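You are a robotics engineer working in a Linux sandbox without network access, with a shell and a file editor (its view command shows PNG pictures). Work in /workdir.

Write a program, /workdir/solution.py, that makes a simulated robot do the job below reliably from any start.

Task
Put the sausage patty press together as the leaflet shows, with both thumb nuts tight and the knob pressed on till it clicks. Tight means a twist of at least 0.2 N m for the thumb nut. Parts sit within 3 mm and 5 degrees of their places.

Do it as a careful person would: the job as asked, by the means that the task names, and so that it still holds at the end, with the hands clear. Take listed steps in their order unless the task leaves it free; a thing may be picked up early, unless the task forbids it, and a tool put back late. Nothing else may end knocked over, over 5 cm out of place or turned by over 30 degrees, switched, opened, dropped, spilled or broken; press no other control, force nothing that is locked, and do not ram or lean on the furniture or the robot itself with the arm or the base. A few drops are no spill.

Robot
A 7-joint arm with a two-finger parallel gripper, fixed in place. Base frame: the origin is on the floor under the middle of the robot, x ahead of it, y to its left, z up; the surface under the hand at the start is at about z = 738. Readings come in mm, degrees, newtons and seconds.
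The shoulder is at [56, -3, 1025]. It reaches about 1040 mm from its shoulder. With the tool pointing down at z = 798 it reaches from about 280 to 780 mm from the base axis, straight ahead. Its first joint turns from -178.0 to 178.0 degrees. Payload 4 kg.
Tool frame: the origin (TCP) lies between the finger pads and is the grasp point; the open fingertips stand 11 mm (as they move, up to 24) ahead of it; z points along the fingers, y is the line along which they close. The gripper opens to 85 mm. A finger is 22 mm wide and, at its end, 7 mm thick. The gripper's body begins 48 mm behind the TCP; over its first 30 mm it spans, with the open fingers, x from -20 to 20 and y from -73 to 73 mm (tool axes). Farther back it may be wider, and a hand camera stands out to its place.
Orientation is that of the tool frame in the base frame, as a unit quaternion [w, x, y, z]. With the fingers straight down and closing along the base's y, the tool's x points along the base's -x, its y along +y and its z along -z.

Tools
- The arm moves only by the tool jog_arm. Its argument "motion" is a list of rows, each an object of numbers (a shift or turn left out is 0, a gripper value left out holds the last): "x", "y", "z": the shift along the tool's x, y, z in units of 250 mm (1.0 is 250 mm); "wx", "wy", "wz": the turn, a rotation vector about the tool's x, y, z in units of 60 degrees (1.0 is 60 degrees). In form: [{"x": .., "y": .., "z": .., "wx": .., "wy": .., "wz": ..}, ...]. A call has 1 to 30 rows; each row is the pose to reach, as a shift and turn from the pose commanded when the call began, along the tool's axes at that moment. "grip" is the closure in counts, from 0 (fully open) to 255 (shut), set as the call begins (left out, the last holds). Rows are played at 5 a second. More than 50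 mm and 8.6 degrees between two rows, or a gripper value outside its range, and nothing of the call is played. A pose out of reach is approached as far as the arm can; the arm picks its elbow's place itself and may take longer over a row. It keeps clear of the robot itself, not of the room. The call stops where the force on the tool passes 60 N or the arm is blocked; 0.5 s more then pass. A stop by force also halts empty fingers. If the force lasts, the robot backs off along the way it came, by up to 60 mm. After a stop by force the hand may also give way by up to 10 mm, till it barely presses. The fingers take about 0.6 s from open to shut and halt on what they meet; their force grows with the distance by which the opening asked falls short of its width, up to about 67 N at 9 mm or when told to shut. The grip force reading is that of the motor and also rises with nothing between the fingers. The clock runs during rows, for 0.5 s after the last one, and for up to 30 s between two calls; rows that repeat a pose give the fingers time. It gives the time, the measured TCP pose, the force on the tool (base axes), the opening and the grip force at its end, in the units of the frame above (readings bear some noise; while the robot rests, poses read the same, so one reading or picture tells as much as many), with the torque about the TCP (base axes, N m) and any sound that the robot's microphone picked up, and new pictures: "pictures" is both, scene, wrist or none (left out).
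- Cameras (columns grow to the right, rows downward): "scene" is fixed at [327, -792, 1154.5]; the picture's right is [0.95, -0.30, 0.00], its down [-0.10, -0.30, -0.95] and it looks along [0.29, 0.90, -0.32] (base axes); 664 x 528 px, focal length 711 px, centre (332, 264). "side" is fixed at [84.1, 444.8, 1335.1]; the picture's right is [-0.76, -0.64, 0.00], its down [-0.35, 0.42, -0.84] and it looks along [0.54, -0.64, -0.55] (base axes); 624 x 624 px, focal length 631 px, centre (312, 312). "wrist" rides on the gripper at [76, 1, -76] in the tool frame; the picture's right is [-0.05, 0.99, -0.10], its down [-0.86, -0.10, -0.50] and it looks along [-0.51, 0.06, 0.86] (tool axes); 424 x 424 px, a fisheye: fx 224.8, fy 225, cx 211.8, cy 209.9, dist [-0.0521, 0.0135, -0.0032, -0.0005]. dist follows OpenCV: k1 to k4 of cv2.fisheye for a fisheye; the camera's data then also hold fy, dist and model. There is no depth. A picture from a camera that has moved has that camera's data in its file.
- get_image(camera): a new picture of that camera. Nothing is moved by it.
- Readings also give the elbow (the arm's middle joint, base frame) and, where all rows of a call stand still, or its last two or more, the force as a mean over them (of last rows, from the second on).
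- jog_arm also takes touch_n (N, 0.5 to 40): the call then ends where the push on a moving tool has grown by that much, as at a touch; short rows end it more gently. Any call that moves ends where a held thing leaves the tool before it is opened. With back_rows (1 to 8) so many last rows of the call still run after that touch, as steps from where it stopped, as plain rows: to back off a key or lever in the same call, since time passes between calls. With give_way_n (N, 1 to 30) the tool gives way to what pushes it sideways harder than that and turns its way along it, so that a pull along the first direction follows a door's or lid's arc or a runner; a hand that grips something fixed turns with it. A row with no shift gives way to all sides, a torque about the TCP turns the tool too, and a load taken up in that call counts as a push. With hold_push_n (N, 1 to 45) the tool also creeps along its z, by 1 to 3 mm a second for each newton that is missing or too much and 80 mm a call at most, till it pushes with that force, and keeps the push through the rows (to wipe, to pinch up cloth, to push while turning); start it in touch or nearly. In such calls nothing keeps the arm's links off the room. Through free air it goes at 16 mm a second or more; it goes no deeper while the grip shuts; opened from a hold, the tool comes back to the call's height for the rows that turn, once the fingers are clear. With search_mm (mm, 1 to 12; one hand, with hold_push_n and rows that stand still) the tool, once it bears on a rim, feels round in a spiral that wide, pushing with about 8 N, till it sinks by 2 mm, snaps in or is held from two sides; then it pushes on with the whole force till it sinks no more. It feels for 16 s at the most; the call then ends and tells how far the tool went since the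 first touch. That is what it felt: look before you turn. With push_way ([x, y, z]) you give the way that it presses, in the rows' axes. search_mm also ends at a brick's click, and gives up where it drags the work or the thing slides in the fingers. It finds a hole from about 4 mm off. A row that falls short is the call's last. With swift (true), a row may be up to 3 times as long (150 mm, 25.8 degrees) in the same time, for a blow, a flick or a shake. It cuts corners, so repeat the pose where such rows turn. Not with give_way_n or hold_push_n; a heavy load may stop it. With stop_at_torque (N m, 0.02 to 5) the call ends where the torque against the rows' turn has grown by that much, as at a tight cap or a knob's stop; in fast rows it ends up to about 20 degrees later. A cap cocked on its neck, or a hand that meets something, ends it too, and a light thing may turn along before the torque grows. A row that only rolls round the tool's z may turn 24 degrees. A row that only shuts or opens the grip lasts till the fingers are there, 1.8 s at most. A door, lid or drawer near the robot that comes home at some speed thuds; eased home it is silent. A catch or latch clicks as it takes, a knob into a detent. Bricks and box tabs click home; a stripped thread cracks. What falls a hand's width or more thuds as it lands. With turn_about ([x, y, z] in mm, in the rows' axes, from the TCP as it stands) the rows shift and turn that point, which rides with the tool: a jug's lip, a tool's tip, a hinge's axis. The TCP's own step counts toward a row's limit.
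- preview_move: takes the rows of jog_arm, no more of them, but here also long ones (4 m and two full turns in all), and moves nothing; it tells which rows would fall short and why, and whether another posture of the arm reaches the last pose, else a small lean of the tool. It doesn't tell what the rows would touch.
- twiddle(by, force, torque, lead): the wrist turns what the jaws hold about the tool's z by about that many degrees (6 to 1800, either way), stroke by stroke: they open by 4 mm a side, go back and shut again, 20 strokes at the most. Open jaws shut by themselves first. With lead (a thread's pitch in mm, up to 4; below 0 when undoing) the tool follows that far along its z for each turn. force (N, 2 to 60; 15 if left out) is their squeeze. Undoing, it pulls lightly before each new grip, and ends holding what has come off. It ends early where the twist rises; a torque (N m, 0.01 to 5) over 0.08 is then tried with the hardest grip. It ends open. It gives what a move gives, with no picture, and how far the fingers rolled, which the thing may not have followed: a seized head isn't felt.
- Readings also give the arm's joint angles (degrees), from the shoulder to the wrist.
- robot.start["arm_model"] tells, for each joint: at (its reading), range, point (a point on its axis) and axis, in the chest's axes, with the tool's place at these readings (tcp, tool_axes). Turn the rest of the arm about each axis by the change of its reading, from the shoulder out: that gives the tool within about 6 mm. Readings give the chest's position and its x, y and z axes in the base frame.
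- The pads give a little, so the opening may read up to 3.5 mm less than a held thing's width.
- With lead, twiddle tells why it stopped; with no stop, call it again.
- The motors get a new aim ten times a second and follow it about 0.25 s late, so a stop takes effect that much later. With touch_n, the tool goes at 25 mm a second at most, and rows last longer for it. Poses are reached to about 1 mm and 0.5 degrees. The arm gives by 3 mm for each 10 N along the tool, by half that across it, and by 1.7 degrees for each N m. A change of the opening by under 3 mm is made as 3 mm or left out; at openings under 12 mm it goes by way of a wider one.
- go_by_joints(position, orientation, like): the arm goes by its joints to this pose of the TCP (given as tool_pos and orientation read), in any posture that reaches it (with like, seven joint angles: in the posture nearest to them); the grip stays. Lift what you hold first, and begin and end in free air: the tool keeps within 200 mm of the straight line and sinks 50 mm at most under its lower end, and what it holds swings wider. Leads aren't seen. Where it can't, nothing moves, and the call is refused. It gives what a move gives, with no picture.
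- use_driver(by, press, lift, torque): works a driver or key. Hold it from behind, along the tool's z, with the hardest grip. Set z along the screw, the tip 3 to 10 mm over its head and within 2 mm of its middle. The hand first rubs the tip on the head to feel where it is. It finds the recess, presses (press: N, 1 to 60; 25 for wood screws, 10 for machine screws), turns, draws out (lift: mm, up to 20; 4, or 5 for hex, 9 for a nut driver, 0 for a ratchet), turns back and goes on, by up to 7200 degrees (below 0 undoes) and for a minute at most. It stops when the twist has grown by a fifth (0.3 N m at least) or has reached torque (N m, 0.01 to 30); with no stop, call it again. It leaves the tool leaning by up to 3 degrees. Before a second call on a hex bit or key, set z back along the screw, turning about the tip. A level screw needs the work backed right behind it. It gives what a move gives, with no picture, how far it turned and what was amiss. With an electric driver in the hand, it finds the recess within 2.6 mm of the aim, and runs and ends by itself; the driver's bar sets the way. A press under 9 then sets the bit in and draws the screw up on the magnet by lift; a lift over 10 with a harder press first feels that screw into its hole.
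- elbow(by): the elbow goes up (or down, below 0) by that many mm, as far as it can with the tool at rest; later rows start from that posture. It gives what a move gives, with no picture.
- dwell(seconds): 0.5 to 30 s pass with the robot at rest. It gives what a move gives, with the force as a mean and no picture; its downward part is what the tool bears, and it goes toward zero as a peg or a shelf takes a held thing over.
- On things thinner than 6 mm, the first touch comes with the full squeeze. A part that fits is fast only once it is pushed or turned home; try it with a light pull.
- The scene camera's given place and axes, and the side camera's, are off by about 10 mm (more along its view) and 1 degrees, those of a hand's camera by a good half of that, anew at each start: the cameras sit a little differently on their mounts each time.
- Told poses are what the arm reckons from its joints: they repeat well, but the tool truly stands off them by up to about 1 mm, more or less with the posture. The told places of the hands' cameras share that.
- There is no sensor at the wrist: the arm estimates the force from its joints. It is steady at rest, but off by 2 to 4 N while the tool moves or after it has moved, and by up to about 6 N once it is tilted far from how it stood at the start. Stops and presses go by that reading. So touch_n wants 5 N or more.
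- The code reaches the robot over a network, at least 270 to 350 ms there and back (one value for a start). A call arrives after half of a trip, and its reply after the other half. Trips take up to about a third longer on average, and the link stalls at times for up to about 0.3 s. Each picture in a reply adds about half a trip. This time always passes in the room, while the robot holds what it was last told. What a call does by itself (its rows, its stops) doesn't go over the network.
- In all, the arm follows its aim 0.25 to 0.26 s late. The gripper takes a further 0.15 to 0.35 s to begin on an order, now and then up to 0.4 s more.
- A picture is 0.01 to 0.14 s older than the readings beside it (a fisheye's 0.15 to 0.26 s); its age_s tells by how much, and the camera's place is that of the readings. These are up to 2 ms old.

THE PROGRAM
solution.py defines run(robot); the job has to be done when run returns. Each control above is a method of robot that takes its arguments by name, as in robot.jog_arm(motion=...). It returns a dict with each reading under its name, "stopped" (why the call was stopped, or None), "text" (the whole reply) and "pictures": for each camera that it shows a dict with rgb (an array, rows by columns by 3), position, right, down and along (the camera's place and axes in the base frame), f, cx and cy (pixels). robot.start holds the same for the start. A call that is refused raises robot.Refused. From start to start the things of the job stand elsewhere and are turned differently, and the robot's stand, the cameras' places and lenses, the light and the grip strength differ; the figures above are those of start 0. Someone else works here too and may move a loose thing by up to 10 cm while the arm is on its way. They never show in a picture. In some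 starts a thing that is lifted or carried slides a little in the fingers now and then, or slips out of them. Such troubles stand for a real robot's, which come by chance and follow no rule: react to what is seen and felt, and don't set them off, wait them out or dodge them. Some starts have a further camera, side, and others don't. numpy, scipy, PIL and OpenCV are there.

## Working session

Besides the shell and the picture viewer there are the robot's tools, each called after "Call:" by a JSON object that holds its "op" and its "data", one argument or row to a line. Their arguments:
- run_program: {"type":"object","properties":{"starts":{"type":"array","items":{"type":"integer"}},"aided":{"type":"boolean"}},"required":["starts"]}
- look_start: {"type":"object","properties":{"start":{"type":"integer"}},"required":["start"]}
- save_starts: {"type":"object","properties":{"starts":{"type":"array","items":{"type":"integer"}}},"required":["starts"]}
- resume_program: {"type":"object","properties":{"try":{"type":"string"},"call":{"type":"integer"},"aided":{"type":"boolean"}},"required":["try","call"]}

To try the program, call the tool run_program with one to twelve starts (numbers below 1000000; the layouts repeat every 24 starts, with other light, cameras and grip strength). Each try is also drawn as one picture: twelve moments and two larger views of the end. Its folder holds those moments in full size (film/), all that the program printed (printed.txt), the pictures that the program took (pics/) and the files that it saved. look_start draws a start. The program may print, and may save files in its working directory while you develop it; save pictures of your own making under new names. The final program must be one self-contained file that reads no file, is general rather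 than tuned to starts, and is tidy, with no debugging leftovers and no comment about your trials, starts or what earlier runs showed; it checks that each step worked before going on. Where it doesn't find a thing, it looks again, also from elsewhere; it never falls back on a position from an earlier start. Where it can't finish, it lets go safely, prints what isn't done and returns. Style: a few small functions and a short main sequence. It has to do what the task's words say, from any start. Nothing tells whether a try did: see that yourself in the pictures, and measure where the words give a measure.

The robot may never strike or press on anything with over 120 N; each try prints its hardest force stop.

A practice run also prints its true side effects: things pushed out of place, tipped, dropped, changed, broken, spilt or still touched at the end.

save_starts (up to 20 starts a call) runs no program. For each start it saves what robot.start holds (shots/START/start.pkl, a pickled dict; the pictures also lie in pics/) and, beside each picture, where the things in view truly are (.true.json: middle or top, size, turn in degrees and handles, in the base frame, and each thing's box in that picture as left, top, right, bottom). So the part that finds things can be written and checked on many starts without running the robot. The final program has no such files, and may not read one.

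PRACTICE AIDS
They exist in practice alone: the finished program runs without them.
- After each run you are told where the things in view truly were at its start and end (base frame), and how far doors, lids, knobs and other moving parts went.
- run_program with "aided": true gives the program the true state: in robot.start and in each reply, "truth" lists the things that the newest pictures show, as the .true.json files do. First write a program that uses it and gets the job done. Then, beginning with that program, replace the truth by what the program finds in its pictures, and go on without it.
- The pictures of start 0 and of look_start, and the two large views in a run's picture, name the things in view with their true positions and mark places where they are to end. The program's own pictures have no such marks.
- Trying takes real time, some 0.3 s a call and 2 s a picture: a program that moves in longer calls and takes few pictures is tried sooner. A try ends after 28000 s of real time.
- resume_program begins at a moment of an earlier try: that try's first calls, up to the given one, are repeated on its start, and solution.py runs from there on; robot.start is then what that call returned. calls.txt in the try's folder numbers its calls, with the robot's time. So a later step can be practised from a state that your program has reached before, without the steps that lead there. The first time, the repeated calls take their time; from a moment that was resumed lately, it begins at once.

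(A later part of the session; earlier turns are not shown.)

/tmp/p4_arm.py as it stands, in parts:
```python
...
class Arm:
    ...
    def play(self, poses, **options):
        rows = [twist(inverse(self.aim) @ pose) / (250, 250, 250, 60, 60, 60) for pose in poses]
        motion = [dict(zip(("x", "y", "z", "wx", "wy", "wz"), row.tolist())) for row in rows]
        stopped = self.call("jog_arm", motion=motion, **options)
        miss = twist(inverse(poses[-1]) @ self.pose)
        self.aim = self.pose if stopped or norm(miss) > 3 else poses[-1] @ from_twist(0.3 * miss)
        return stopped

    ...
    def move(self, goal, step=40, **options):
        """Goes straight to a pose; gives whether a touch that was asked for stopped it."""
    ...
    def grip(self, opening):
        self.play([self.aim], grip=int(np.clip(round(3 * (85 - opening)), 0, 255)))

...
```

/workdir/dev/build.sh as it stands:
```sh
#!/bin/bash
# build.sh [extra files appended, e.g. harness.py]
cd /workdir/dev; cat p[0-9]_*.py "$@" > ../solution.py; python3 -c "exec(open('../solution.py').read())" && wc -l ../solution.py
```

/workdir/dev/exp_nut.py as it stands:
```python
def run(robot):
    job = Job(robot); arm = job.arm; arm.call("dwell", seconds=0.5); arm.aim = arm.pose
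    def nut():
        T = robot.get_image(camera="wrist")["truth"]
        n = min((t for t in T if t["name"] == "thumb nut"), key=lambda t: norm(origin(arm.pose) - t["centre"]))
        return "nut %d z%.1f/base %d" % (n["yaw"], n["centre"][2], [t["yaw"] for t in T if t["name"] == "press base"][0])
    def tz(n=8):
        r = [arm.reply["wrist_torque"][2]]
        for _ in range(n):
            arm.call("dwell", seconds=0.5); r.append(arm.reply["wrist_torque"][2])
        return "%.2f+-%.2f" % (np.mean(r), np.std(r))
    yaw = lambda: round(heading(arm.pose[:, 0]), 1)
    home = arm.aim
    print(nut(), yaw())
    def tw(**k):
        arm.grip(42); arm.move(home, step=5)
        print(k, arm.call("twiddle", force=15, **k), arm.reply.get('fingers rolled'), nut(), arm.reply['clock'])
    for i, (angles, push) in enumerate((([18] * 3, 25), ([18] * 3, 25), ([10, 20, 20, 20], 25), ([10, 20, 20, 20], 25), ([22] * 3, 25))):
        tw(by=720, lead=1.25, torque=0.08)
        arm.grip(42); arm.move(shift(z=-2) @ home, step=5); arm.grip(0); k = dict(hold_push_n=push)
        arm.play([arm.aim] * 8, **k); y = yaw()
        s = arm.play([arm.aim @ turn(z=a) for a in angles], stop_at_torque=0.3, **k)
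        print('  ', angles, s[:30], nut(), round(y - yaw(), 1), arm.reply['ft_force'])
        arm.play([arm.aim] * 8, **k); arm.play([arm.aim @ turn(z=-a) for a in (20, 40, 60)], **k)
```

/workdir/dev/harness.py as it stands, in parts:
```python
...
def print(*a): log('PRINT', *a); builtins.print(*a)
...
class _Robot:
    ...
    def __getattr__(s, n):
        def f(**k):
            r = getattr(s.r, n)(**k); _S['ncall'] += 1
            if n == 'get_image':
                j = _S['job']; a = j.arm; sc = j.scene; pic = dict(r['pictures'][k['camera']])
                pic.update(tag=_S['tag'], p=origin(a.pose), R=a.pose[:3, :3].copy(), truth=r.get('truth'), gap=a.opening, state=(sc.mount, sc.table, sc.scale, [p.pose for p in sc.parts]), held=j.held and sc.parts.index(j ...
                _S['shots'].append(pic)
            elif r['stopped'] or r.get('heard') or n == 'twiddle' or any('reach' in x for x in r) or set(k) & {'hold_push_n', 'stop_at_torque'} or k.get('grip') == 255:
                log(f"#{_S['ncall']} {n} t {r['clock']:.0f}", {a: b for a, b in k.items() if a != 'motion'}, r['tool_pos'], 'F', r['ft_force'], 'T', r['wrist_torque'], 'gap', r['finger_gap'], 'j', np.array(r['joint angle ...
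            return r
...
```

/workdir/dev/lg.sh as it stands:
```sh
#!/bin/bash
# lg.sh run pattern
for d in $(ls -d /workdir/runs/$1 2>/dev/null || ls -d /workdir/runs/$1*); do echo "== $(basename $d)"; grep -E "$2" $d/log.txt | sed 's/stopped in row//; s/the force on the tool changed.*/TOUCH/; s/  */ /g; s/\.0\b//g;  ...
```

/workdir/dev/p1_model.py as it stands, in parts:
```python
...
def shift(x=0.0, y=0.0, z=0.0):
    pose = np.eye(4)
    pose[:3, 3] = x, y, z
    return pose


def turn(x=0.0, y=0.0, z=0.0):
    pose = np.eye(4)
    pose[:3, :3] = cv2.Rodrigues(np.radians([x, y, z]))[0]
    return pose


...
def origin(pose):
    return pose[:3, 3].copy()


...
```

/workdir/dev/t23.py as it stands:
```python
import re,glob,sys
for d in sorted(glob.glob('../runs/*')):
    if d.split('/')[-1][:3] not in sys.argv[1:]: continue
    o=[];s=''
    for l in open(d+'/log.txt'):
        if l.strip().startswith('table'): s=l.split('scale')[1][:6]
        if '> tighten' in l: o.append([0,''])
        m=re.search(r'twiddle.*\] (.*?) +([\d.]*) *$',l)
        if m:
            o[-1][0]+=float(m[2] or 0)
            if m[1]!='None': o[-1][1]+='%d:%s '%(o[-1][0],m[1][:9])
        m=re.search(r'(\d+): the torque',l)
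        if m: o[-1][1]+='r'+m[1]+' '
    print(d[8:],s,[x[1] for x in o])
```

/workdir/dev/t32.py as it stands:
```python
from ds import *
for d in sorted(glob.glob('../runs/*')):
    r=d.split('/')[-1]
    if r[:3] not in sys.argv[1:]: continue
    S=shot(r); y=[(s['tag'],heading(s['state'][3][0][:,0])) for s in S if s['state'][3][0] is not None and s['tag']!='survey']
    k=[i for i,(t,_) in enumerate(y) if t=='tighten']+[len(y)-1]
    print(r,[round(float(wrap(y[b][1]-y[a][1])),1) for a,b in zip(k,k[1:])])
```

Call:
{"op": "run_program", "data": {
  "starts": [1022,1031,1032,1033,1034,1035,1036,1037,1038,1039,1040,1041]
}}

```text
start 1022: the program ran to its end; ended at 1404 s after 524 calls; force stops 0; side effects: none; picture: runs/033_start1022/film.png
truly, at the start (base frame, mm): press base middle [691.0, 215.0, 798.0], turned -8.0 degrees; grooved disc middle [750.0, 79.0, 751.0], turned -87.0 degrees; patty ring middle [496.0, -59.0, 762.0], turned -93.0 degrees; plunger middle [576.0, 347.0, 798.0], turned -154.0 degrees; cross bar middle [465.0, 105.0, 751.0], turned 61.0 degrees; thumb nut middle [607.0, 432.0, 752.0], turned 174.0 degrees; thumb nut middle [566.0, 188.0, 752.0], turned 95.0 degrees; press knob middle [684.0, 434.0, 762.0], turned 34.0 degrees; biscuit bottom middle [651.0, -150.0, 755.0], turned -162.0 degrees; sausage patty middle [626.0, -76.0, 755.0], turned -137.0 degrees
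truly, at the end (base frame, mm): press base middle [681.0, 204.0, 798.0], turned -34.0 degrees; grooved disc middle [681.0, 204.0, 769.0], turned 133.0 degrees; patty ring middle [682.0, 203.0, 780.0], turned -79.0 degrees; plunger middle [681.0, 203.0, 829.0], turned 172.0 degrees; cross bar middle [682.0, 203.0, 831.0], turned -34.0 degrees; thumb nut middle [632.0, 237.0, 846.0], turned -18.0 degrees; thumb nut middle [731.0, 171.0, 846.0], turned 176.0 degrees; press knob middle [681.0, 203.0, 889.0], turned 0.0 degrees; sausage patty middle [702.0, -51.0, 755.0], turned -67.0 degrees; leaflet middle [909.0, 271.0, 872.0], turned -82.0 degrees; sausage patty middle [626.0, -76.0, 755.0], turned -137.0 degrees; sausage patty middle [777.0, -26.0, 755.0], turned 3.0 degrees; small sheet pan middle [714.0, -88.0, 748.0], turned -72.0 degrees; biscuit bottom middle [726.0, -125.0, 755.0], turned -92.0 degrees; biscuit bottom middle [651.0, -150.0, 755.0], turned -162.0 degrees; biscuit bottom middle [802.0, -100.0, 755.0], turned -22.0 degrees
Trying again: the patty ring has slid in the fingers.
Trying again: the patty ring has slid in the fingers.
Trying again: the patty ring has slid in the fingers.
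Trying again: the knob has slid in the fingers.
Trying again: the held thing left the tool.
Trying again: the base was not where it had been.
The press is put together: both nuts are tight and the knob has clicked.

start 1031: the program ran to its end; ended at 1097 s after 406 calls; force stops 0; side effects: none; picture: runs/033_start1031/film.png
truly, at the start (base frame, mm): press base middle [523.0, 157.0, 801.0], turned 59.0 degrees; grooved disc middle [483.0, 24.0, 755.0], turned -108.0 degrees; patty ring middle [673.0, 284.0, 766.0], turned 1.0 degrees; plunger middle [472.0, 329.0, 801.0], turned 66.0 degrees; cross bar middle [736.0, 110.0, 756.0], turned 71.0 degrees; thumb nut middle [546.0, 376.0, 757.0], turned 113.0 degrees; thumb nut middle [544.0, -25.0, 757.0], turned 42.0 degrees; press knob middle [663.0, -48.0, 766.0], turned -87.0 degrees; sausage patty middle [615.0, -137.0, 760.0], turned -149.0 degrees; sausage patty middle [691.0, -129.0, 760.0], turned -79.0 degrees; small sheet pan middle [695.0, -167.0, 753.0], turned -84.0 degrees; biscuit bottom middle [623.0, -215.0, 760.0], turned -174.0 degrees; sausage patty middle [768.0, -120.0, 760.0], turned -9.0 degrees; biscuit bottom middle [700.0, -206.0, 760.0], turned -104.0 degrees; biscuit bottom middle [776.0, -198.0, 760.0], turned -34.0 degrees
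truly, at the end (base frame, mm): press base middle [523.0, 160.0, 801.0], turned 54.0 degrees; grooved disc middle [524.0, 161.0, 772.0], turned -144.0 degrees; patty ring middle [524.0, 161.0, 784.0], turned -5.0 degrees; plunger middle [524.0, 161.0, 831.0], turned 39.0 degrees; cross bar middle [524.0, 161.0, 833.0], turned 54.0 degrees; thumb nut middle [557.0, 207.0, 847.0], turned -60.0 degrees; thumb nut middle [489.0, 114.0, 847.0], turned 82.0 degrees; press knob middle [524.0, 161.0, 888.0], turned -78.0 degrees; sausage patty middle [615.0, -137.0, 760.0], turned -149.0 degrees; sausage patty middle [691.0, -129.0, 760.0], turned -79.0 degrees
Trying again: the held thing left the tool.
Trying again: the held thing left the tool.
Trying again: the held thing left the tool.
The press is put together: both nuts are tight and the knob has clicked.

start 1032: the program ran to its end; ended at 1400 s after 478 calls; force stops 0; side effects: none; picture: runs/033_start1032/film.png
truly, at the start (base frame, mm): press base middle [533.0, 10.0, 790.0], turned -160.0 degrees; grooved disc middle [713.0, 87.0, 745.0], turned 108.0 degrees; patty ring middle [731.0, -54.0, 755.0], turned -10.0 degrees; plunger middle [526.0, 171.0, 790.0], turned 13.0 degrees; cross bar middle [695.0, -231.0, 745.0], turned 3.0 degrees; thumb nut middle [431.0, -124.0, 746.0], turned -105.0 degrees; thumb nut middle [565.0, -123.0, 746.0], turned -166.0 degrees; press knob middle [632.0, -111.0, 755.0], turned -117.0 degrees; sausage patty middle [579.0, -387.0, 748.0], turned -137.0 degrees; biscuit bottom middle [602.0, -460.0, 749.0], turned -162.0 degrees; sausage patty middle [651.0, -364.0, 748.0], turned -67.0 degrees; small sheet pan middle [663.0, -400.0,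 742.0], turned -72.0 degrees
truly, at the end (base frame, mm): press base middle [704.0, -122.0, 790.0], turned 112.0 degrees; grooved disc middle [704.0, -122.0, 762.0], turned 115.0 degrees; patty ring middle [705.0, -122.0, 773.0], turned -49.0 degrees; plunger middle [706.0, -122.0, 819.0], turned -88.0 degrees; cross bar middle [705.0, -122.0, 821.0], turned -68.0 degrees; thumb nut middle [726.0, -175.0, 836.0], turned 120.0 degrees; thumb nut middle [683.0, -68.0, 836.0], turned 75.0 degrees; press knob middle [706.0, -122.0, 876.0], turned -101.0 degrees; leaflet middle [917.0, -57.0, 865.0], turned -92.0 degrees; sausage patty middle [723.0, -340.0, 748.0], turned 3.0 degrees; sausage patty middle [651.0, -364.0, 748.0], turned -67.0 degrees; sausage patty middle [579.0, -387.0, 748.0], turned -137.0 degrees; small sheet pan middle [663.0, -400.0, 742.0], turned -72.0 degrees; biscuit bottom middle [747.0, -414.0, 749.0], turned -22.0 degrees; biscuit bottom middle [675.0, -437.0, 749.0], turned -92.0 degrees; biscuit bottom middle [602.0, -460.0, 749.0], turned -162.0 degrees
Trying again: the cross bar has slid in the fingers.
Trying again: the second thumb nut did not come tight.
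Trying again: the base was not where it had been.
Trying again: the base was not where it had been.
The press is put together: both nuts are tight and the knob has clicked.

start 1033: the program ran to its end; ended at 926 s after 318 calls; force stops 0; side effects: none; picture: runs/033_start1033/film.png
truly, at the start (base frame, mm): press base middle [626.0, 115.0, 785.0], turned -117.0 degrees; grooved disc middle [494.0, 22.0, 741.0], turned 36.0 degrees; patty ring middle [763.0, 60.0, 752.0], turned 3.0 degrees; plunger middle [480.0, 179.0, 785.0], turned -21.0 degrees; cross bar middle [739.0, -70.0, 742.0], turned 34.0 degrees; thumb nut middle [424.0, -22.0, 743.0], turned -177.0 degrees; thumb nut middle [539.0, 291.0, 743.0], turned -86.0 degrees; press knob middle [570.0, -49.0, 751.0], turned 103.0 degrees
truly, at the end (base frame, mm): press base middle [626.0, 116.0, 785.0], turned -117.0 degrees; grooved disc middle [626.0, 116.0, 758.0], turned -22.0 degrees; patty ring middle [626.0, 117.0, 768.0], turned 20.0 degrees; plunger middle [626.0, 116.0, 814.0], turned -19.0 degrees; cross bar middle [625.0, 116.0, 816.0], turned 62.0 degrees; thumb nut middle [651.0, 165.0, 829.0], turned -11.0 degrees; thumb nut middle [600.0, 66.0, 829.0], turned 114.0 degrees; press knob middle [626.0, 116.0, 869.0], turned 135.0 degrees; sausage patty middle [586.0, -189.0, 745.0], turned -154.0 degrees; sausage patty middle [666.0, -187.0, 745.0], turned -84.0 degrees; leaflet middle [922.0, 212.0, 862.0], turned -93.0 degrees; sausage patty middle [747.0, -186.0, 745.0], turned -14.0 degrees; small sheet pan middle [667.0, -225.0, 739.0], turned -89.0 degrees
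The press is put together: both nuts are tight and the knob has clicked.

start 1034: the program ran to its end; ended at 1547 s after 631 calls; force stops 0; side effects: none; picture: runs/033_start1034/film.png
truly, at the start (base frame, mm): press base middle [610.0, 183.0, 794.0], turned 8.0 degrees; grooved disc middle [804.0, 323.0, 749.0], turned -54.0 degrees; patty ring middle [577.0, 14.0, 760.0], turned 128.0 degrees; plunger middle [691.0, 373.0, 794.0], turned -56.0 degrees; cross bar middle [732.0, 50.0, 749.0], turned -37.0 degrees; thumb nut middle [604.0, 348.0, 750.0], turned -88.0 degrees; thumb nut middle [471.0, -6.0, 750.0], turned -131.0 degrees; press knob middle [480.0, 285.0, 759.0], turned -150.0 degrees; sausage patty middle [643.0, -110.0, 752.0], turned -156.0 degrees; biscuit bottom middle [641.0, -185.0, 753.0], turned 179.0 degrees; sausage patty middle [721.0, -111.0, 752.0], turned -86.0 degrees; biscuit bottom middle [720.0, -186.0, 753.0], turned -111.0 degrees; small sheet pan middle [721.0, -148.0, 746.0], turned -91.0 degrees
truly, at the end (base frame, mm): press base middle [610.0, 182.0, 794.0], turned 9.0 degrees; grooved disc middle [610.0, 182.0, 766.0], turned -139.0 degrees; patty ring middle [611.0, 183.0, 777.0], turned 52.0 degrees; plunger middle [611.0, 183.0, 823.0], turned -64.0 degrees; cross bar middle [611.0, 183.0, 825.0], turned 9.0 degrees; thumb nut middle [667.0, 191.0, 840.0], turned -86.0 degrees; thumb nut middle [553.0, 174.0, 840.0], turned 73.0 degrees; press knob middle [611.0, 183.0, 880.0], turned -96.0 degrees; sausage patty middle [643.0, -110.0, 752.0], turned -156.0 degrees; sausage patty middle [721.0, -111.0, 752.0], turned -86.0 degrees; biscuit bottom middle [641.0, -185.0, 753.0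], turned 179.0 degrees
Trying again: the held thing left the tool.
Trying again: the held thing left the tool.
Trying again: the grooved disc has slid in the fingers.
Trying again: the grooved disc has slid in the fingers.
Trying again: the patty ring is not between the fingers.
Trying again: the held thing left the tool.
The press is put together: both nuts are tight and the knob has clicked.

start 1035: the program ran to its end; ended at 933 s after 288 calls; force stops 0; side effects: none; picture: runs/033_start1035/film.png
truly, at the start (base frame, mm): press base middle [585.0, -101.0, 791.0], turned -119.0 degrees; grooved disc middle [478.0, -286.0, 747.0], turned -68.0 degrees; patty ring middle [747.0, 56.0, 757.0], turned 122.0 degrees; plunger middle [582.0, 82.0, 791.0], turned 169.0 degrees; cross bar middle [726.0, -164.0, 747.0], turned -121.0 degrees; thumb nut middle [447.0, -108.0, 748.0], turned -23.0 degrees; thumb nut middle [465.0, 143.0, 748.0], turned 18.0 degrees; press knob middle [629.0, -257.0, 757.0], turned 66.0 degrees
truly, at the end (base frame, mm): press base middle [585.0, -101.0, 791.0], turned -120.0 degrees; grooved disc middle [585.0, -101.0, 764.0], turned 142.0 degrees; patty ring middle [584.0, -100.0, 774.0], turned 167.0 degrees; plunger middle [584.0, -100.0, 821.0], turned 139.0 degrees; cross bar middle [584.0, -101.0, 823.0], turned -120.0 degrees; thumb nut middle [557.0, -150.0, 837.0], turned -53.0 degrees; thumb nut middle [613.0, -51.0, 837.0], turned 48.0 degrees; press knob middle [584.0, -100.0, 877.0], turned -38.0 degrees; sausage patty middle [576.0, -337.0, 751.0], turned -173.0 degrees; sausage patty middle [652.0, -362.0, 751.0], turned -103.0 degrees; biscuit bottom middle [553.0, -409.0,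 751.0], turned 162.0 degrees; leaflet middle [905.0, -66.0, 871.0], turned -93.0 degrees; small sheet pan middle [641.0, -398.0, 744.0], turned -108.0 degrees
The press is put together: both nuts are tight and the knob has clicked.

start 1036: the program ran to its end; ended at 986 s after 302 calls; force stops 0; side effects: none; picture: runs/033_start1036/film.png
truly, at the start (base frame, mm): press base middle [585.0, 282.0, 794.0], turned -85.0 degrees; grooved disc middle [575.0, 478.0, 748.0], turned 31.0 degrees; patty ring middle [478.0, 303.0, 759.0], turned -142.0 degrees; plunger middle [694.0, 444.0, 794.0], turned -146.0 degrees; cross bar middle [758.0, 197.0, 748.0], turned 97.0 degrees; thumb nut middle [643.0, 25.0, 749.0], turned -24.0 degrees; thumb nut middle [467.0, 212.0, 749.0], turned -94.0 degrees; press knob middle [449.0, 118.0, 758.0], turned -69.0 degrees; sausage patty middle [577.0, -49.0, 752.0], turned -155.0 degrees; biscuit bottom middle [576.0, -125.0, 753.0], turned 180.0 degrees; sausage patty middle [658.0, -49.0, 752.0], turned -85.0 degrees; small sheet pan middle [658.0, -88.0, 745.0], turned -90.0 degrees
truly, at the end (base frame, mm): press base middle [587.0, 282.0, 794.0], turned -86.0 degrees; grooved disc middle [587.0, 282.0, 765.0], turned 151.0 degrees; patty ring middle [587.0, 282.0, 777.0], turned -78.0 degrees; plunger middle [588.0, 282.0, 825.0], turned -149.0 degrees; cross bar middle [588.0, 282.0, 827.0], turned 94.0 degrees; thumb nut middle [583.0, 341.0, 842.0], turned -60.0 degrees; thumb nut middle [591.0, 223.0, 842.0], turned -127.0 degrees; press knob middle [588.0, 282.0, 884.0], turned -50.0 degrees; sausage patty middle [577.0, -49.0, 752.0], turned -155.0 degrees; sausage patty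 middle [658.0, -49.0, 752.0], turned -85.0 degrees; leaflet middle [919.0, 302.0, 864.0], turned -96.0 degrees
Trying again: the held thing left the tool.
The press is put together: both nuts are tight and the knob has clicked.

start 1037: the program ran to its end; ended at 928 s after 305 calls; force stops 0; side effects: none; picture: runs/033_start1037/film.png
truly, at the start (base frame, mm): press base middle [529.0, 303.0, 790.0], turned 167.0 degrees; grooved disc middle [544.0, 121.0, 744.0], turned 46.0 degrees; patty ring middle [535.0, 52.0, 755.0], turned 157.0 degrees; plunger middle [579.0, 458.0, 790.0], turned 12.0 degrees; cross bar middle [661.0, 362.0, 744.0], turned -88.0 degrees; thumb nut middle [760.0, -27.0, 745.0], turned -126.0 degrees; thumb nut middle [654.0, 221.0, 745.0], turned 175.0 degrees; press knob middle [665.0, 92.0, 755.0], turned -54.0 degrees
truly, at the end (base frame, mm): press base middle [529.0, 303.0, 790.0], turned 166.0 degrees; grooved disc middle [530.0, 303.0, 761.0], turned 3.0 degrees; patty ring middle [530.0, 303.0, 773.0], turned -173.0 degrees; plunger middle [531.0, 304.0, 821.0], turned -17.0 degrees; cross bar middle [530.0, 304.0, 823.0], turned -14.0 degrees; thumb nut middle [472.0, 317.0, 837.0], turned 75.0 degrees; thumb nut middle [586.0, 289.0, 837.0], turned 59.0 degrees; press knob middle [531.0, 304.0, 879.0], turned -38.0 degrees; sausage patty middle [588.0, -73.0, 747.0], turned -170.0 degrees
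Trying again: the held thing left the tool.
The press is put together: both nuts are tight and the knob has clicked.

start 1038: the program ran to its end; ended at 769 s after 269 calls; force stops 0; side effects: none; picture: runs/033_start1038/film.png
truly, at the start (base frame, mm): press base middle [658.0, 270.0, 801.0], turned 157.0 degrees; grooved disc middle [777.0, 29.0, 756.0], turned 64.0 degrees; patty ring middle [522.0, -105.0, 767.0], turned 111.0 degrees; plunger middle [660.0, 370.0, 801.0], turned 23.0 degrees; cross bar middle [660.0, 49.0, 756.0], turned -39.0 degrees; thumb nut middle [559.0, 428.0, 757.0], turned -100.0 degrees; thumb nut middle [537.0, 116.0, 757.0], turned -2.0 degrees; press knob middle [491.0, 311.0, 766.0], turned -14.0 degrees; biscuit bottom middle [640.0, -191.0, 761.0], turned 154.0 degrees; sausage patty middle [673.0, -122.0, 760.0], turned 179.0 degrees; biscuit bottom middle [709.0, -225.0, 761.0], turned -136.0 degrees; sausage patty middle [743.0, -156.0, 760.0], turned -111.0 degrees; small sheet pan middle [726.0, -191.0, 754.0], turned -116.0 degrees
truly, at the end (base frame, mm): press base middle [665.0, 277.0, 801.0], turned 151.0 degrees; grooved disc middle [666.0, 277.0, 773.0], turned 31.0 degrees; patty ring middle [665.0, 276.0, 784.0], turned 141.0 degrees; plunger middle [666.0, 277.0, 830.0], turned -6.0 degrees; cross bar middle [665.0, 277.0, 832.0], turned -29.0 degrees; thumb nut middle [615.0, 305.0, 847.0], turned 11.0 degrees; thumb nut middle [715.0, 249.0, 847.0], turned 5.0 degrees; press knob middle [666.0, 277.0, 887.0], turned -28.0 degrees; leaflet middle [966.0, 197.0, 875.0], turned -88.0 degrees
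The press is put together: both nuts are tight and the knob has clicked.

start 1039: the program ran to its end; ended at 946 s after 334 calls; force stops 0; side effects: none; picture: runs/033_start1039/film.png
truly, at the start (base frame, mm): press base middle [552.0, 323.0, 797.0], turned 45.0 degrees; grooved disc middle [670.0, 60.0, 751.0], turned -112.0 degrees; patty ring middle [735.0, 101.0, 762.0], turned -119.0 degrees; plunger middle [729.0, 404.0, 797.0], turned -163.0 degrees; cross bar middle [472.0, 148.0, 752.0], turned -105.0 degrees; thumb nut middle [783.0, 248.0, 753.0], turned -105.0 degrees; thumb nut middle [690.0, 170.0, 753.0], turned 148.0 degrees; press knob middle [506.0, 518.0, 762.0], turned 85.0 degrees; biscuit bottom middle [565.0, -115.0, 756.0], turned 173.0 degrees; biscuit bottom middle [646.0, -126.0, 756.0], turned -117.0 degrees; sausage patty middle [575.0, -42.0, 755.0], turned -162.0 degrees; small sheet pan middle [650.0, -89.0, 749.0], turned -97.0 degrees; freezer tray middle [528.0, -371.0, 752.0], turned -94.0 degrees; sausage patty middle [655.0, -52.0, 755.0], turned -92.0 degrees; tray cover middle [685.0, -368.0, 791.0], turned -91.0 degrees; biscuit bottom middle [726.0, -136.0, 756.0], turned -47.0 degrees
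truly, at the end (base frame, mm): press base middle [551.0, 324.0, 797.0], turned 44.0 degrees; grooved disc middle [552.0, 324.0, 768.0], turned -129.0 degrees; patty ring middle [552.0, 324.0, 779.0], turned -120.0 degrees; plunger middle [552.0, 324.0, 827.0], turned -164.0 degrees; cross bar middle [552.0, 324.0, 828.0], turned -136.0 degrees; thumb nut middle [593.0, 364.0, 843.0], turned -66.0 degrees; thumb nut middle [510.0, 283.0, 843.0], turned 168.0 degrees; press knob middle [552.0, 324.0, 884.0], turned -172.0 degrees; sausage patty middle [575.0, -42.0, 755.0], turned -162.0 degrees
Trying again: the first thumb nut has slid in the fingers.
The press is put together: both nuts are tight and the knob has clicked.

start 1040: the program ran to its end; ended at 1161 s after 395 calls; force stops 0; side effects: none; picture: runs/033_start1040/film.png
truly, at the start (base frame, mm): press base middle [623.0, 203.0, 798.0], turned -89.0 degrees; grooved disc middle [748.0, 144.0, 754.0], turned -155.0 degrees; patty ring middle [486.0, 330.0, 764.0], turned -125.0 degrees; plunger middle [490.0, 537.0, 798.0], turned -11.0 degrees; cross bar middle [679.0, 380.0, 754.0], turned -100.0 degrees; thumb nut middle [497.0, 190.0, 755.0], turned 7.0 degrees; thumb nut middle [568.0, 457.0, 755.0], turned -169.0 degrees; press knob middle [595.0, 545.0, 764.0], turned 90.0 degrees; sausage patty middle [568.0, -13.0, 757.0], turned -165.0 degrees; biscuit bottom middle [554.0, -89.0, 759.0], turned 170.0 degrees; sausage patty middle [647.0, -27.0, 757.0], turned -95.0 degrees; small sheet pan middle [640.0, -65.0, 751.0], turned -100.0 degrees; biscuit bottom middle [633.0, -103.0, 759.0], turned -120.0 degrees; sausage patty middle [726.0, -41.0, 757.0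], turned -25.0 degrees
truly, at the end (base frame, mm): press base middle [624.0, 202.0, 798.0], turned -89.0 degrees; grooved disc middle [624.0, 202.0, 770.0], turned 119.0 degrees; patty ring middle [625.0, 203.0, 781.0], turned -90.0 degrees; plunger middle [625.0, 203.0, 826.0], turned -40.0 degrees; cross bar middle [625.0, 202.0, 828.0], turned -89.0 degrees; thumb nut middle [625.0, 147.0, 842.0], turned 27.0 degrees; thumb nut middle [623.0, 258.0, 842.0], turned -142.0 degrees; press knob middle [625.0, 203.0, 882.0], turned 45.0 degrees; sausage patty middle [568.0, -13.0, 757.0], turned -165.0 degrees; sausage patty middle [647.0, -27.0, 757.0], turned -95.0 degrees; biscuit bottom middle [554.0, -89.0, 759.0], turned 170.0 degrees; small sheet pan middle [640.0, -65.0, 751.0], turned -100.0 degrees; sausage patty middle [726.0, -41.0, 757.0], turned -25.0 degrees; biscuit bottom middle [633.0, -103.0, 759.0], turned -120.0 degrees; leaflet middle [891.0, 304.0, 871.0], turned -86.0 degrees; biscuit bottom middle [713.0, -117.0, 759.0], turned -50.0 degrees
Trying again: the held thing left the tool.
Trying again: the held thing left the tool.
The press is put together: both nuts are tight and the knob has clicked.

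start 1041: the program ran to its end; ended at 889 s after 288 calls; force stops 0; side effects: none; picture: runs/033_start1041/film.png
truly, at the start (base frame, mm): press base middle [623.0, 188.0, 794.0], turned 152.0 degrees; grooved disc middle [528.0, 385.0, 750.0], turned 121.0 degrees; patty ring middle [616.0, 81.0, 761.0], turned 87.0 degrees; plunger middle [636.0, 388.0, 794.0], turned -134.0 degrees; cross bar middle [782.0, 60.0, 750.0], turned 123.0 degrees; thumb nut middle [695.0, 40.0, 751.0], turned -135.0 degrees; thumb nut middle [748.0, 3.0, 751.0], turned -43.0 degrees; press knob middle [776.0, 251.0, 760.0], turned -53.0 degrees
truly, at the end (base frame, mm): press base middle [625.0, 190.0, 794.0], turned 150.0 degrees; grooved disc middle [625.0, 190.0, 767.0], turned -155.0 degrees; patty ring middle [626.0, 190.0, 777.0], turned -153.0 degrees; plunger middle [626.0, 190.0, 822.0], turned -165.0 degrees; cross bar middle [625.0, 190.0, 824.0], turned 151.0 degrees; thumb nut middle [577.0, 217.0, 838.0], turned -4.0 degrees; thumb nut middle [673.0, 162.0, 838.0], turned -16.0 degrees; press knob middle [626.0, 190.0, 877.0], turned -52.0 degrees; sausage patty middle [740.0, -124.0, 755.0], turned 17.0 degrees; sausage patty middle [671.0, -168.0, 755.0], turned -53.0 degrees
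Trying again: the held thing left the tool.
The press is put together: both nuts are tight and the knob has clicked.
```

```bash
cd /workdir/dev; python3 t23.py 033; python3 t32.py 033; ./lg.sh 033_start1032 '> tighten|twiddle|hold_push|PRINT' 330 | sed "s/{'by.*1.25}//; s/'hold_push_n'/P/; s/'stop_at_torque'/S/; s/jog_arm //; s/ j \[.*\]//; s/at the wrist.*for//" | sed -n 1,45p
```

```text
033_start1022  0.994 ['2038:the twist r3 ', '2047:the twist 2047:the twist r2 ']
033_start1031  0.962 ['2056:the twist r2 ', '2055:the twist r2 ']
033_start1032  0.954 ['2172:the twist r2 ', '2172:the twist 2173:the twist 2544:the twist 2604:the twist 2716:the twist ', '', '191:the twist r3 ']
033_start1033  0.922 ['2056:the twist 2057:the twist r2 ', '2045:the twist r3 ']
033_start1034  0.953 ['1874:the twist r2 ', '1854:the twist r2 ']
033_start1035  0.934 ['2202:the twist r3 ', '2201:the twist 2201:the twist r1 ']
033_start1036  0.981 ['2101:the twist r2 ', '2100:the twist r1 ']
033_start1037  0.976 ['2279:the twist r2 ', '2286:the twist r2 ']
033_start1038  0.949 ['1741:the twist r2 ', '1742:the twist r2 ']
033_start1039  0.960 ['2123:the twist r1 ', '2121:the twist r2 ']
033_start1040  0.927 ['2425:the twist r3 ', '2425:the twist 2425:the twist 2425:the twist r2 ']
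033_start1041  0.921 ['2379:the twist r2 ', '2379:the twist r2 ']
033_start1022 [-7.4, -17.8]
033_start1031 [-0.7, -4.7]
033_start1032 [-5.0, 0.1, -64.0, -19.0]
033_start1033 [-0.5, 0.3]
033_start1034 [0.7, -0.5]
033_start1035 [-0.5, 0.3]
033_start1036 [-0.6, -0.7]
033_start1037 [-0.0, -0.3]
033_start1038 [-4.1, -2.7]
033_start1039 [-0.4, 0.0]
033_start1040 [-0.0, -0.3]
033_start1041 [-1.6, 0.1]
== 033_start1032
 PRINT Trying again: the bar has slid in the fingers.
 > tighten first nut call 187
 #193 twiddle t 405  [479.9, -9.6, 855.3] F [-.3, 1.5, 1.3] T [-.15, -.13, .06] gap 41.5 None 720 
 #196 twiddle t 468  [479.9, -9.9, 855.1] F [.5, 1.4, .5] T [-.19, .03, -.01] gap 41.5 None 720 
 #199 twiddle t 529  [479.5, -10.1, 855.5] F [-.9, 1.7, .2] T [-.14, -.05, .19] gap 42 None 720 
 #202 twiddle t 548  [479.2, -9.7, 856.6] F [-.7, 1.4, .3] T [-.1, -.13, .09] gap 41.5 the twist  12 
 #206 t 555 {P: 20} [479.8, -9.1, 855.3] F [-6.6, .2, 22] T [-.05, .05, .09] gap 28.3 None 
 #207 t 556 {P: 20, S: .3} [481.7, -9.7, 855.3] F [0, .2, 0] T [-.25, .22, -.11] gap 28.3 2: the torque grew by the amount asked 
 #208 t 559 {P: 20} [481.8, -9.5, 855.3] F [-5.1, -.3, 20.7] T [-.16, .12, -.13] gap 28.3 None 
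 #209 t 560 {P: 20} [483.4, -8, 855.3] F [-4, 1.1, 20] T [-.38, -.17, .18] gap 28.3 None 
 > tighten second nut call 236
 #242 twiddle t 664  [594.2, 22.3, 854.3] F [-1.8, .4, 1.1] T [.14, -.34, .01] gap 42 None 720 
 #245 twiddle t 733  [594.3, 22.6, 855.1] F [-1.3, 1.6, .4] T [-.24, -.13, .03] gap 42 None 720 
 #248 twiddle t 802  [594.7, 22.6, 855.4] F [-.5, 1, -.1] T [-.03, -.24, .07] gap 42.4 None 720 
 #251 twiddle t 822  [594.2, 23, 857.4] F [-.6, .3, .8] T [-.09, -.1, -.07] gap 42.4 the twist  12 
 #255 t 829 {P: 20} [594.4, 22.8, 855.9] F [-7, .1, 20.3] T [-.17, -.26, .18] gap 28.3 None 
 #256 t 831 {P: 20, S: .3} [597.7, 23.8, 855.4] F [-.4, 1.6, 20.4] T [-.16, -.21, -.07] gap 28.3 None 
 #257 t 833 {P: 20} [597.7, 23.8, 855.3] F [-.1, 1.6, 20] T [-.21, -.17, -.16] gap 28.3 None 
 #258 t 834 {P: 20} [597.6, 23.8, 855.3] F [.2, 1.7, 20.9] T [-.19, -.16, -.04] gap 28.3 None 
 #264 twiddle t 855  [594.6, 23.1, 857.5] F [-.7, 1.5, -.8] T [-.18, -.14, .01] gap 42 the twist  1 
 #268 t 861 {P: 20} [594.9, 22.7, 855.4] F [-4.5, -.3, 18.9] T [-.05, -.05, .09] gap 27.6 None 
 #269 t 863 {P: 20, S: .3} [597.4, 23.8, 855.2] F [-2.5, 1.2, 18.6] T [.05, -.22, .27] gap 27.6 None 
 #270 t 866 {P: 20} [597.4, 23.8, 855.1] F [-3.1, 1.2, 19.6] T [.06, -.19, .13] gap 27.6 None 
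 #271 t 867 {P: 20} [597.4, 23.8, 855.1] F [-3.1, 1.2, 19.6] T [.04, -.17, .14] gap 27.6 None 
 #277 twiddle t 922  [593.3, 23.6, 858.1] F [-.6, .5, -.2] T [-.09, -.15, 0] gap 42.4 the twist  371 
 #281 t 928 {P: 20} [595, 22.8, 855.1] F [-5.2, .2, 18.9] T [-.01, -.31, .13] gap 28.1 None 
 #282 t 930 {P: 20, S: .3} [597.8, 22.9, 855] F [-1.6, .3, 21.7] T [-.21, -.15, .05] gap 28.1 None 
 #283 t 932 {P: 20} [597.8, 22.9, 855] F [-1.4, .9, 20.6] T [-.4, -.12, .13] gap 28.1 None 
 #284 t 934 {P: 20} [597.7, 22.9, 854.9] F [-2.1, .6, 21.7] T [-.28, -.16, .19] gap 28.1 None 
 #290 twiddle t 955  [595.7, 23.5, 857.4] F [-1.2, .2, -.5] T [.06, -.34, -.01] gap 42.4 the twist  60 
 #294 t 963 {P: 20} [594.4, 22.7, 855.8] F [-4.8, -2.1, 19.8] T [-.07, -.06, -.12] gap 28.3 None 
 #295 t 965 {P: 20, S: .3} [597.2, 23, 855.5] F [-2, -.6, 19] T [0, -.43, -.01] gap 28.3 None 
 #296 t 967 {P: 20} [597.2, 23, 855.4] F [-2.3, -.8, 20.4] T [-.07, -.26, -.17] gap 28.3 None 
 #297 t 968 {P: 20} [597.3, 23.1, 855.4] F [-2.3, -.6, 20.5] T [-.24, -.22, -.06] gap 28.3 None 
 #303 twiddle t 1008  [595.4, 22.3, 857.9] F [-1, 1.3, .6] T [-.2, -.11, -.03] gap 41.5 the twist  112 
 PRINT Trying again: the second nut did not come tight.
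 > tighten second nut call 305
 PRINT Trying again: the base was not where it had been.
 > tighten second nut call 330
 #336 twiddle t 1106  [673.6, -67.4, 858] F [-.4, 1.1, -1.3] T [-.1, -.13, .06] gap 42.8 the twist  191 
 #340 t 1112 {P: 20} [674.1, -67.4, 855.6] F [-7.3, .6, 19.7] T [.24, -.23, -.27] gap 28.3 None 
 #341 t 1114 {P: 20, S: .3} [676.6, -67.1, 855.5] F [-1.2, .6, -.1] T [-.28, -.32, -.19] gap 28.3 3: the torque grew by the amount asked 
 #342 t 1116 {P: 20} [679, -67.5, 855.3] F [-6.9, 2.5, 19.8] T [-.45, -.02, -.02] gap 28.3 None 
 #343 t 1117 {P: 20} [680.2, -67.3, 855.1] F [-6.4, .7, 19.4] T [.07, -.24, -.07] gap 28.3 None 
```

```bash
cd /workdir/dev; python3 - <<'E'
s=open('exp_nut.py').read()
i=s.index('    for i, (angles')
s=s[:i]+'''    home = arm.aim
    for push, n, d in ((15, 6, 3), (30, 6, 3)):
        arm.grip(42); arm.move(home, step=5); arm.grip(0); k = dict(hold_push_n=push)
        arm.play([arm.aim] * 8, **k); print('push', push, tz(), nut(), yaw(), arm.reply['mean force'], origin(arm.pose))
        for i in range(n):
            arm.play([arm.aim @ turn(z=a * np.sign(d)) for a in range(1, abs(d) + 1)], **k)
            print('  ', tz(), nut(), yaw(), arm.reply['mean force'], origin(arm.pose))
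        for dy in (-8, 8):
            arm.play([shift(y=dy * a / 8) @ arm.aim for a in range(1, 9)], **k); tz(1); print('side', arm.reply['mean force'], origin(arm.pose))
        arm.grip(42); print('open', tz(1), nut(), arm.reply['mean force'])
'''
open('exp_nut.py','w').write(s)
E
./build.sh exp_nut.py; sed -n 251,255p ../runs/033_start1032/calls.txt
```

```text
1163 ../solution.py
251 822.3 s twiddle
252 823.3 s jog_arm
253 824.9 s jog_arm
254 826.8 s jog_arm
255 829.0 s jog_arm
```

Call:
{"op": "resume_program", "data": {
  "try": "runs/033_start1032",
  "call": 253,
  "aided": true
}}

```text
start 1032: the program ran to its end; ended at 1035 s after 164 calls; force stops 0; side effects: the hand isn't clear of press base; picture: runs/034_start1032/film.png
truly, at the start (base frame, mm): press base middle [533.0, 10.0, 790.0], turned -160.0 degrees; grooved disc middle [713.0, 87.0, 745.0], turned 108.0 degrees; patty ring middle [731.0, -54.0, 755.0], turned -10.0 degrees; plunger middle [526.0, 171.0, 790.0], turned 13.0 degrees; cross bar middle [695.0, -231.0, 745.0], turned 3.0 degrees; thumb nut middle [431.0, -124.0, 746.0], turned -105.0 degrees; thumb nut middle [565.0, -123.0, 746.0], turned -166.0 degrees; press knob middle [632.0, -111.0, 755.0], turned -117.0 degrees; sausage patty middle [579.0, -387.0, 748.0], turned -137.0 degrees; biscuit bottom middle [602.0, -460.0, 749.0], turned -162.0 degrees; sausage patty middle [651.0, -364.0, 748.0], turned -67.0 degrees; small sheet pan middle [663.0, -400.0, 742.0], turned -72.0 degrees
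truly, at the end (base frame, mm): press base middle [545.0, 17.0, 790.0], turned -179.0 degrees; grooved disc middle [545.0, 17.0, 762.0], turned -176.0 degrees; patty ring middle [546.0, 17.0, 773.0], turned 22.0 degrees; plunger middle [545.0, 17.0, 819.0], turned -19.0 degrees; cross bar middle [545.0, 18.0, 821.0], turned 2.0 degrees; thumb nut middle [602.0, 19.0, 836.0], turned -169.0 degrees; thumb nut middle [488.0, 16.0, 836.0], turned 145.0 degrees; press knob middle [632.0, -111.0, 755.0], turned -117.0 degrees; leaflet middle [917.0, -57.0, 865.0], turned -92.0 degrees; sausage patty middle [723.0, -340.0, 748.0], turned 3.0 degrees; sausage patty middle [651.0, -364.0, 748.0], turned -67.0 degrees; sausage patty middle [579.0, -387.0, 748.0], turned -137.0 degrees; small sheet pan middle [663.0, -400.0, 742.0], turned -72.0 degrees
nut -143 z836.0/base -165 0.1
push 15 -0.00+-0.05 nut -142 z836.0/base -165 0.1 [-4.62, 0.22, 14.61] [595.   22.7 854.7]
   0.04+-0.07 nut -145 z836.0/base -165 -2.7 [-3.19, -0.34, 14.94] [595.1  22.6 854.6]
   -0.14+-0.10 nut -147 z836.0/base -165 -6.1 [-3.6, 0.16, 15.25] [595.1  22.7 854.4]
   0.01+-0.08 nut -150 z836.0/base -165 -8.9 [-4.34, 0.12, 15.2] [595.3  22.6 854.3]
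   -0.01+-0.09 nut -150 z836.0/base -165 -11.9 [-2.52, 1.01, 13.93] [595.5  22.5 854.1]
   0.06+-0.08 nut -152 z836.0/base -165 -15.1 [-2.32, 0.29, 13.64] [595.4  22.7 853.6]
   0.03+-0.09 nut -154 z836.0/base -165 -17.8 [-0.54, -0.54, 13.25] [595.5  22.7 853.1]
side [-2.05, 4.85, 13.8] [596.4  19.1 852.9]
side [-2.17, -3.91, 15.4] [596.6  19.4 852.8]
open -0.04+-0.01 nut -154 z836.0/base -165 [-1.12, 0.6, 0.12]
push 30 0.02+-0.02 nut -153 z836.0/base -165 0.2 [-7.13, -0.42, 27.98] [596.9  22.7 853.2]
   0.14+-0.10 nut -155 z836.0/base -166 -2.6 [-5.02, -0.4, 28.49] [598.5  23.1 852.5]
   0.09+-0.09 nut -157 z836.0/base -167 -5.5 [-1.44, 1.6, 27.98] [599.   23.3 851.7]
   0.10+-0.17 nut -160 z836.0/base -170 -8.9 [-0.86, 0.65, 30.5] [600.   22.7 851.8]
   0.06+-0.23 nut -163 z836.0/base -173 -11.9 [-1.04, 0.52, 30.55] [599.7  22.3 851.8]
   0.04+-0.25 nut -166 z836.0/base -175 -14.8 [-2.0, 0.76, 29.32] [599.7  22.4 851.8]
   0.17+-0.25 nut -169 z836.0/base -178 -17.9 [-1.7, -0.43, 29.62] [599.8  22.6 851.8]
side [-0.14, 5.05, 31.9] [599.8  19.1 851.8]
side [0.47, -4.05, 28.76] [599.7  19.6 851.8]
open 0.04+-0.01 nut -169 z836.0/base -179 [-1.95, 1.51, -1.1]
```

```bash
cd /workdir/dev && python3 - <<'E'
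s=open('exp_nut.py').read()
i=s.index('    for push, n, d')
s=s[:i]+'''    rel = lambda t: (int(t.split()[1]) - int(t.split()[-1])) % 360
    arm.grip(27)
    for i in range(12):
        arm.play([arm.aim @ turn(z=1)]); t = nut()
        print('  ', arm.reply['wrist_torque'][2], t, yaw(), arm.reply['grasp_force'])
        if rel(t) <= LIMIT: break
    arm.grip(42); print('open', tz(0), nut())
    tw(by=-120, lead=-1.25)
    for T in (0.06, 0.12, 0.2, 0.3, 0.4):
        tw(by=200 if T < 0.1 else 12, lead=1.25, torque=T)
LIMIT = 18
'''
open('exp_nut.py','w').write(s)
E
./build.sh exp_nut.py
```

```text
1165 ../solution.py
```

Call:
{"op": "resume_program", "data": {
  "try": "runs/033_start1032",
  "call": 253,
  "aided": true
}}

```text
start 1032: the program ran to its end; ended at 920 s after 37 calls; force stops 0; side effects: the hand isn't clear of press base; picture: runs/035_start1032/film.png
truly, at the start (base frame, mm): press base middle [533.0, 10.0, 790.0], turned -160.0 degrees; grooved disc middle [713.0, 87.0, 745.0], turned 108.0 degrees; patty ring middle [731.0, -54.0, 755.0], turned -10.0 degrees; plunger middle [526.0, 171.0, 790.0], turned 13.0 degrees; cross bar middle [695.0, -231.0, 745.0], turned 3.0 degrees; thumb nut middle [431.0, -124.0, 746.0], turned -105.0 degrees; thumb nut middle [565.0, -123.0, 746.0], turned -166.0 degrees; press knob middle [632.0, -111.0, 755.0], turned -117.0 degrees; sausage patty middle [579.0, -387.0, 748.0], turned -137.0 degrees; biscuit bottom middle [602.0, -460.0, 749.0], turned -162.0 degrees; sausage patty middle [651.0, -364.0, 748.0], turned -67.0 degrees; small sheet pan middle [663.0, -400.0, 742.0], turned -72.0 degrees
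truly, at the end (base frame, mm): press base middle [536.0, 29.0, 790.0], turned 174.0 degrees; patty ring middle [536.0, 29.0, 773.0], turned 14.0 degrees; plunger middle [536.0, 29.0, 819.0], turned -26.0 degrees; cross bar middle [536.0, 29.0, 821.0], turned -5.0 degrees; thumb nut middle [593.0, 23.0, 836.0], turned -174.0 degrees; thumb nut middle [479.0, 34.0, 836.0], turned 138.0 degrees; press knob middle [632.0, -111.0, 755.0], turned -117.0 degrees; leaflet middle [917.0, -57.0, 865.0], turned -92.0 degrees; sausage patty middle [723.0, -340.0, 748.0], turned 3.0 degrees; sausage patty middle [651.0, -364.0, 748.0], turned -67.0 degrees; sausage patty middle [579.0, -387.0, 748.0], turned -137.0 degrees; small sheet pan middle [663.0, -400.0, 742.0], turned -72.0 degrees
nut -143 z836.0/base -165 0.1
   0.14 nut -144 z836.0/base -165 -0.9 16.2
   0.05 nut -145 z836.0/base -165 -1.9 16.9
   0.03 nut -146 z836.0/base -165 -2.7 16.4
   -0.05 nut -147 z836.0/base -165 -3.8 15.8
open -0.02+-0.00 nut -147 z836.0/base -165
{'by': -120, 'lead': -1.25}  -120.0 nut -26 z836.0/base -164 848.7
{'by': 200, 'lead': 1.25, 'torque': 0.06} the twist at the wrist rose to the torque asked for 108.0 nut -146 z836.0/base -165 872.3
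{'by': 12, 'lead': 1.25, 'torque': 0.12} the twist at the wrist rose to the torque asked for 1.0 nut -150 z836.0/base -165 888.2
{'by': 12, 'lead': 1.25, 'torque': 0.2} the twist at the wrist rose to the torque asked for 1.0 nut -150 z836.0/base -166 902.3
{'by': 12, 'lead': 1.25, 'torque': 0.3}  12.0 nut -162 z836.0/base -174 910.3
{'by': 12, 'lead': 1.25, 'torque': 0.4}  12.0 nut -174 z836.0/base 174 919.0
```

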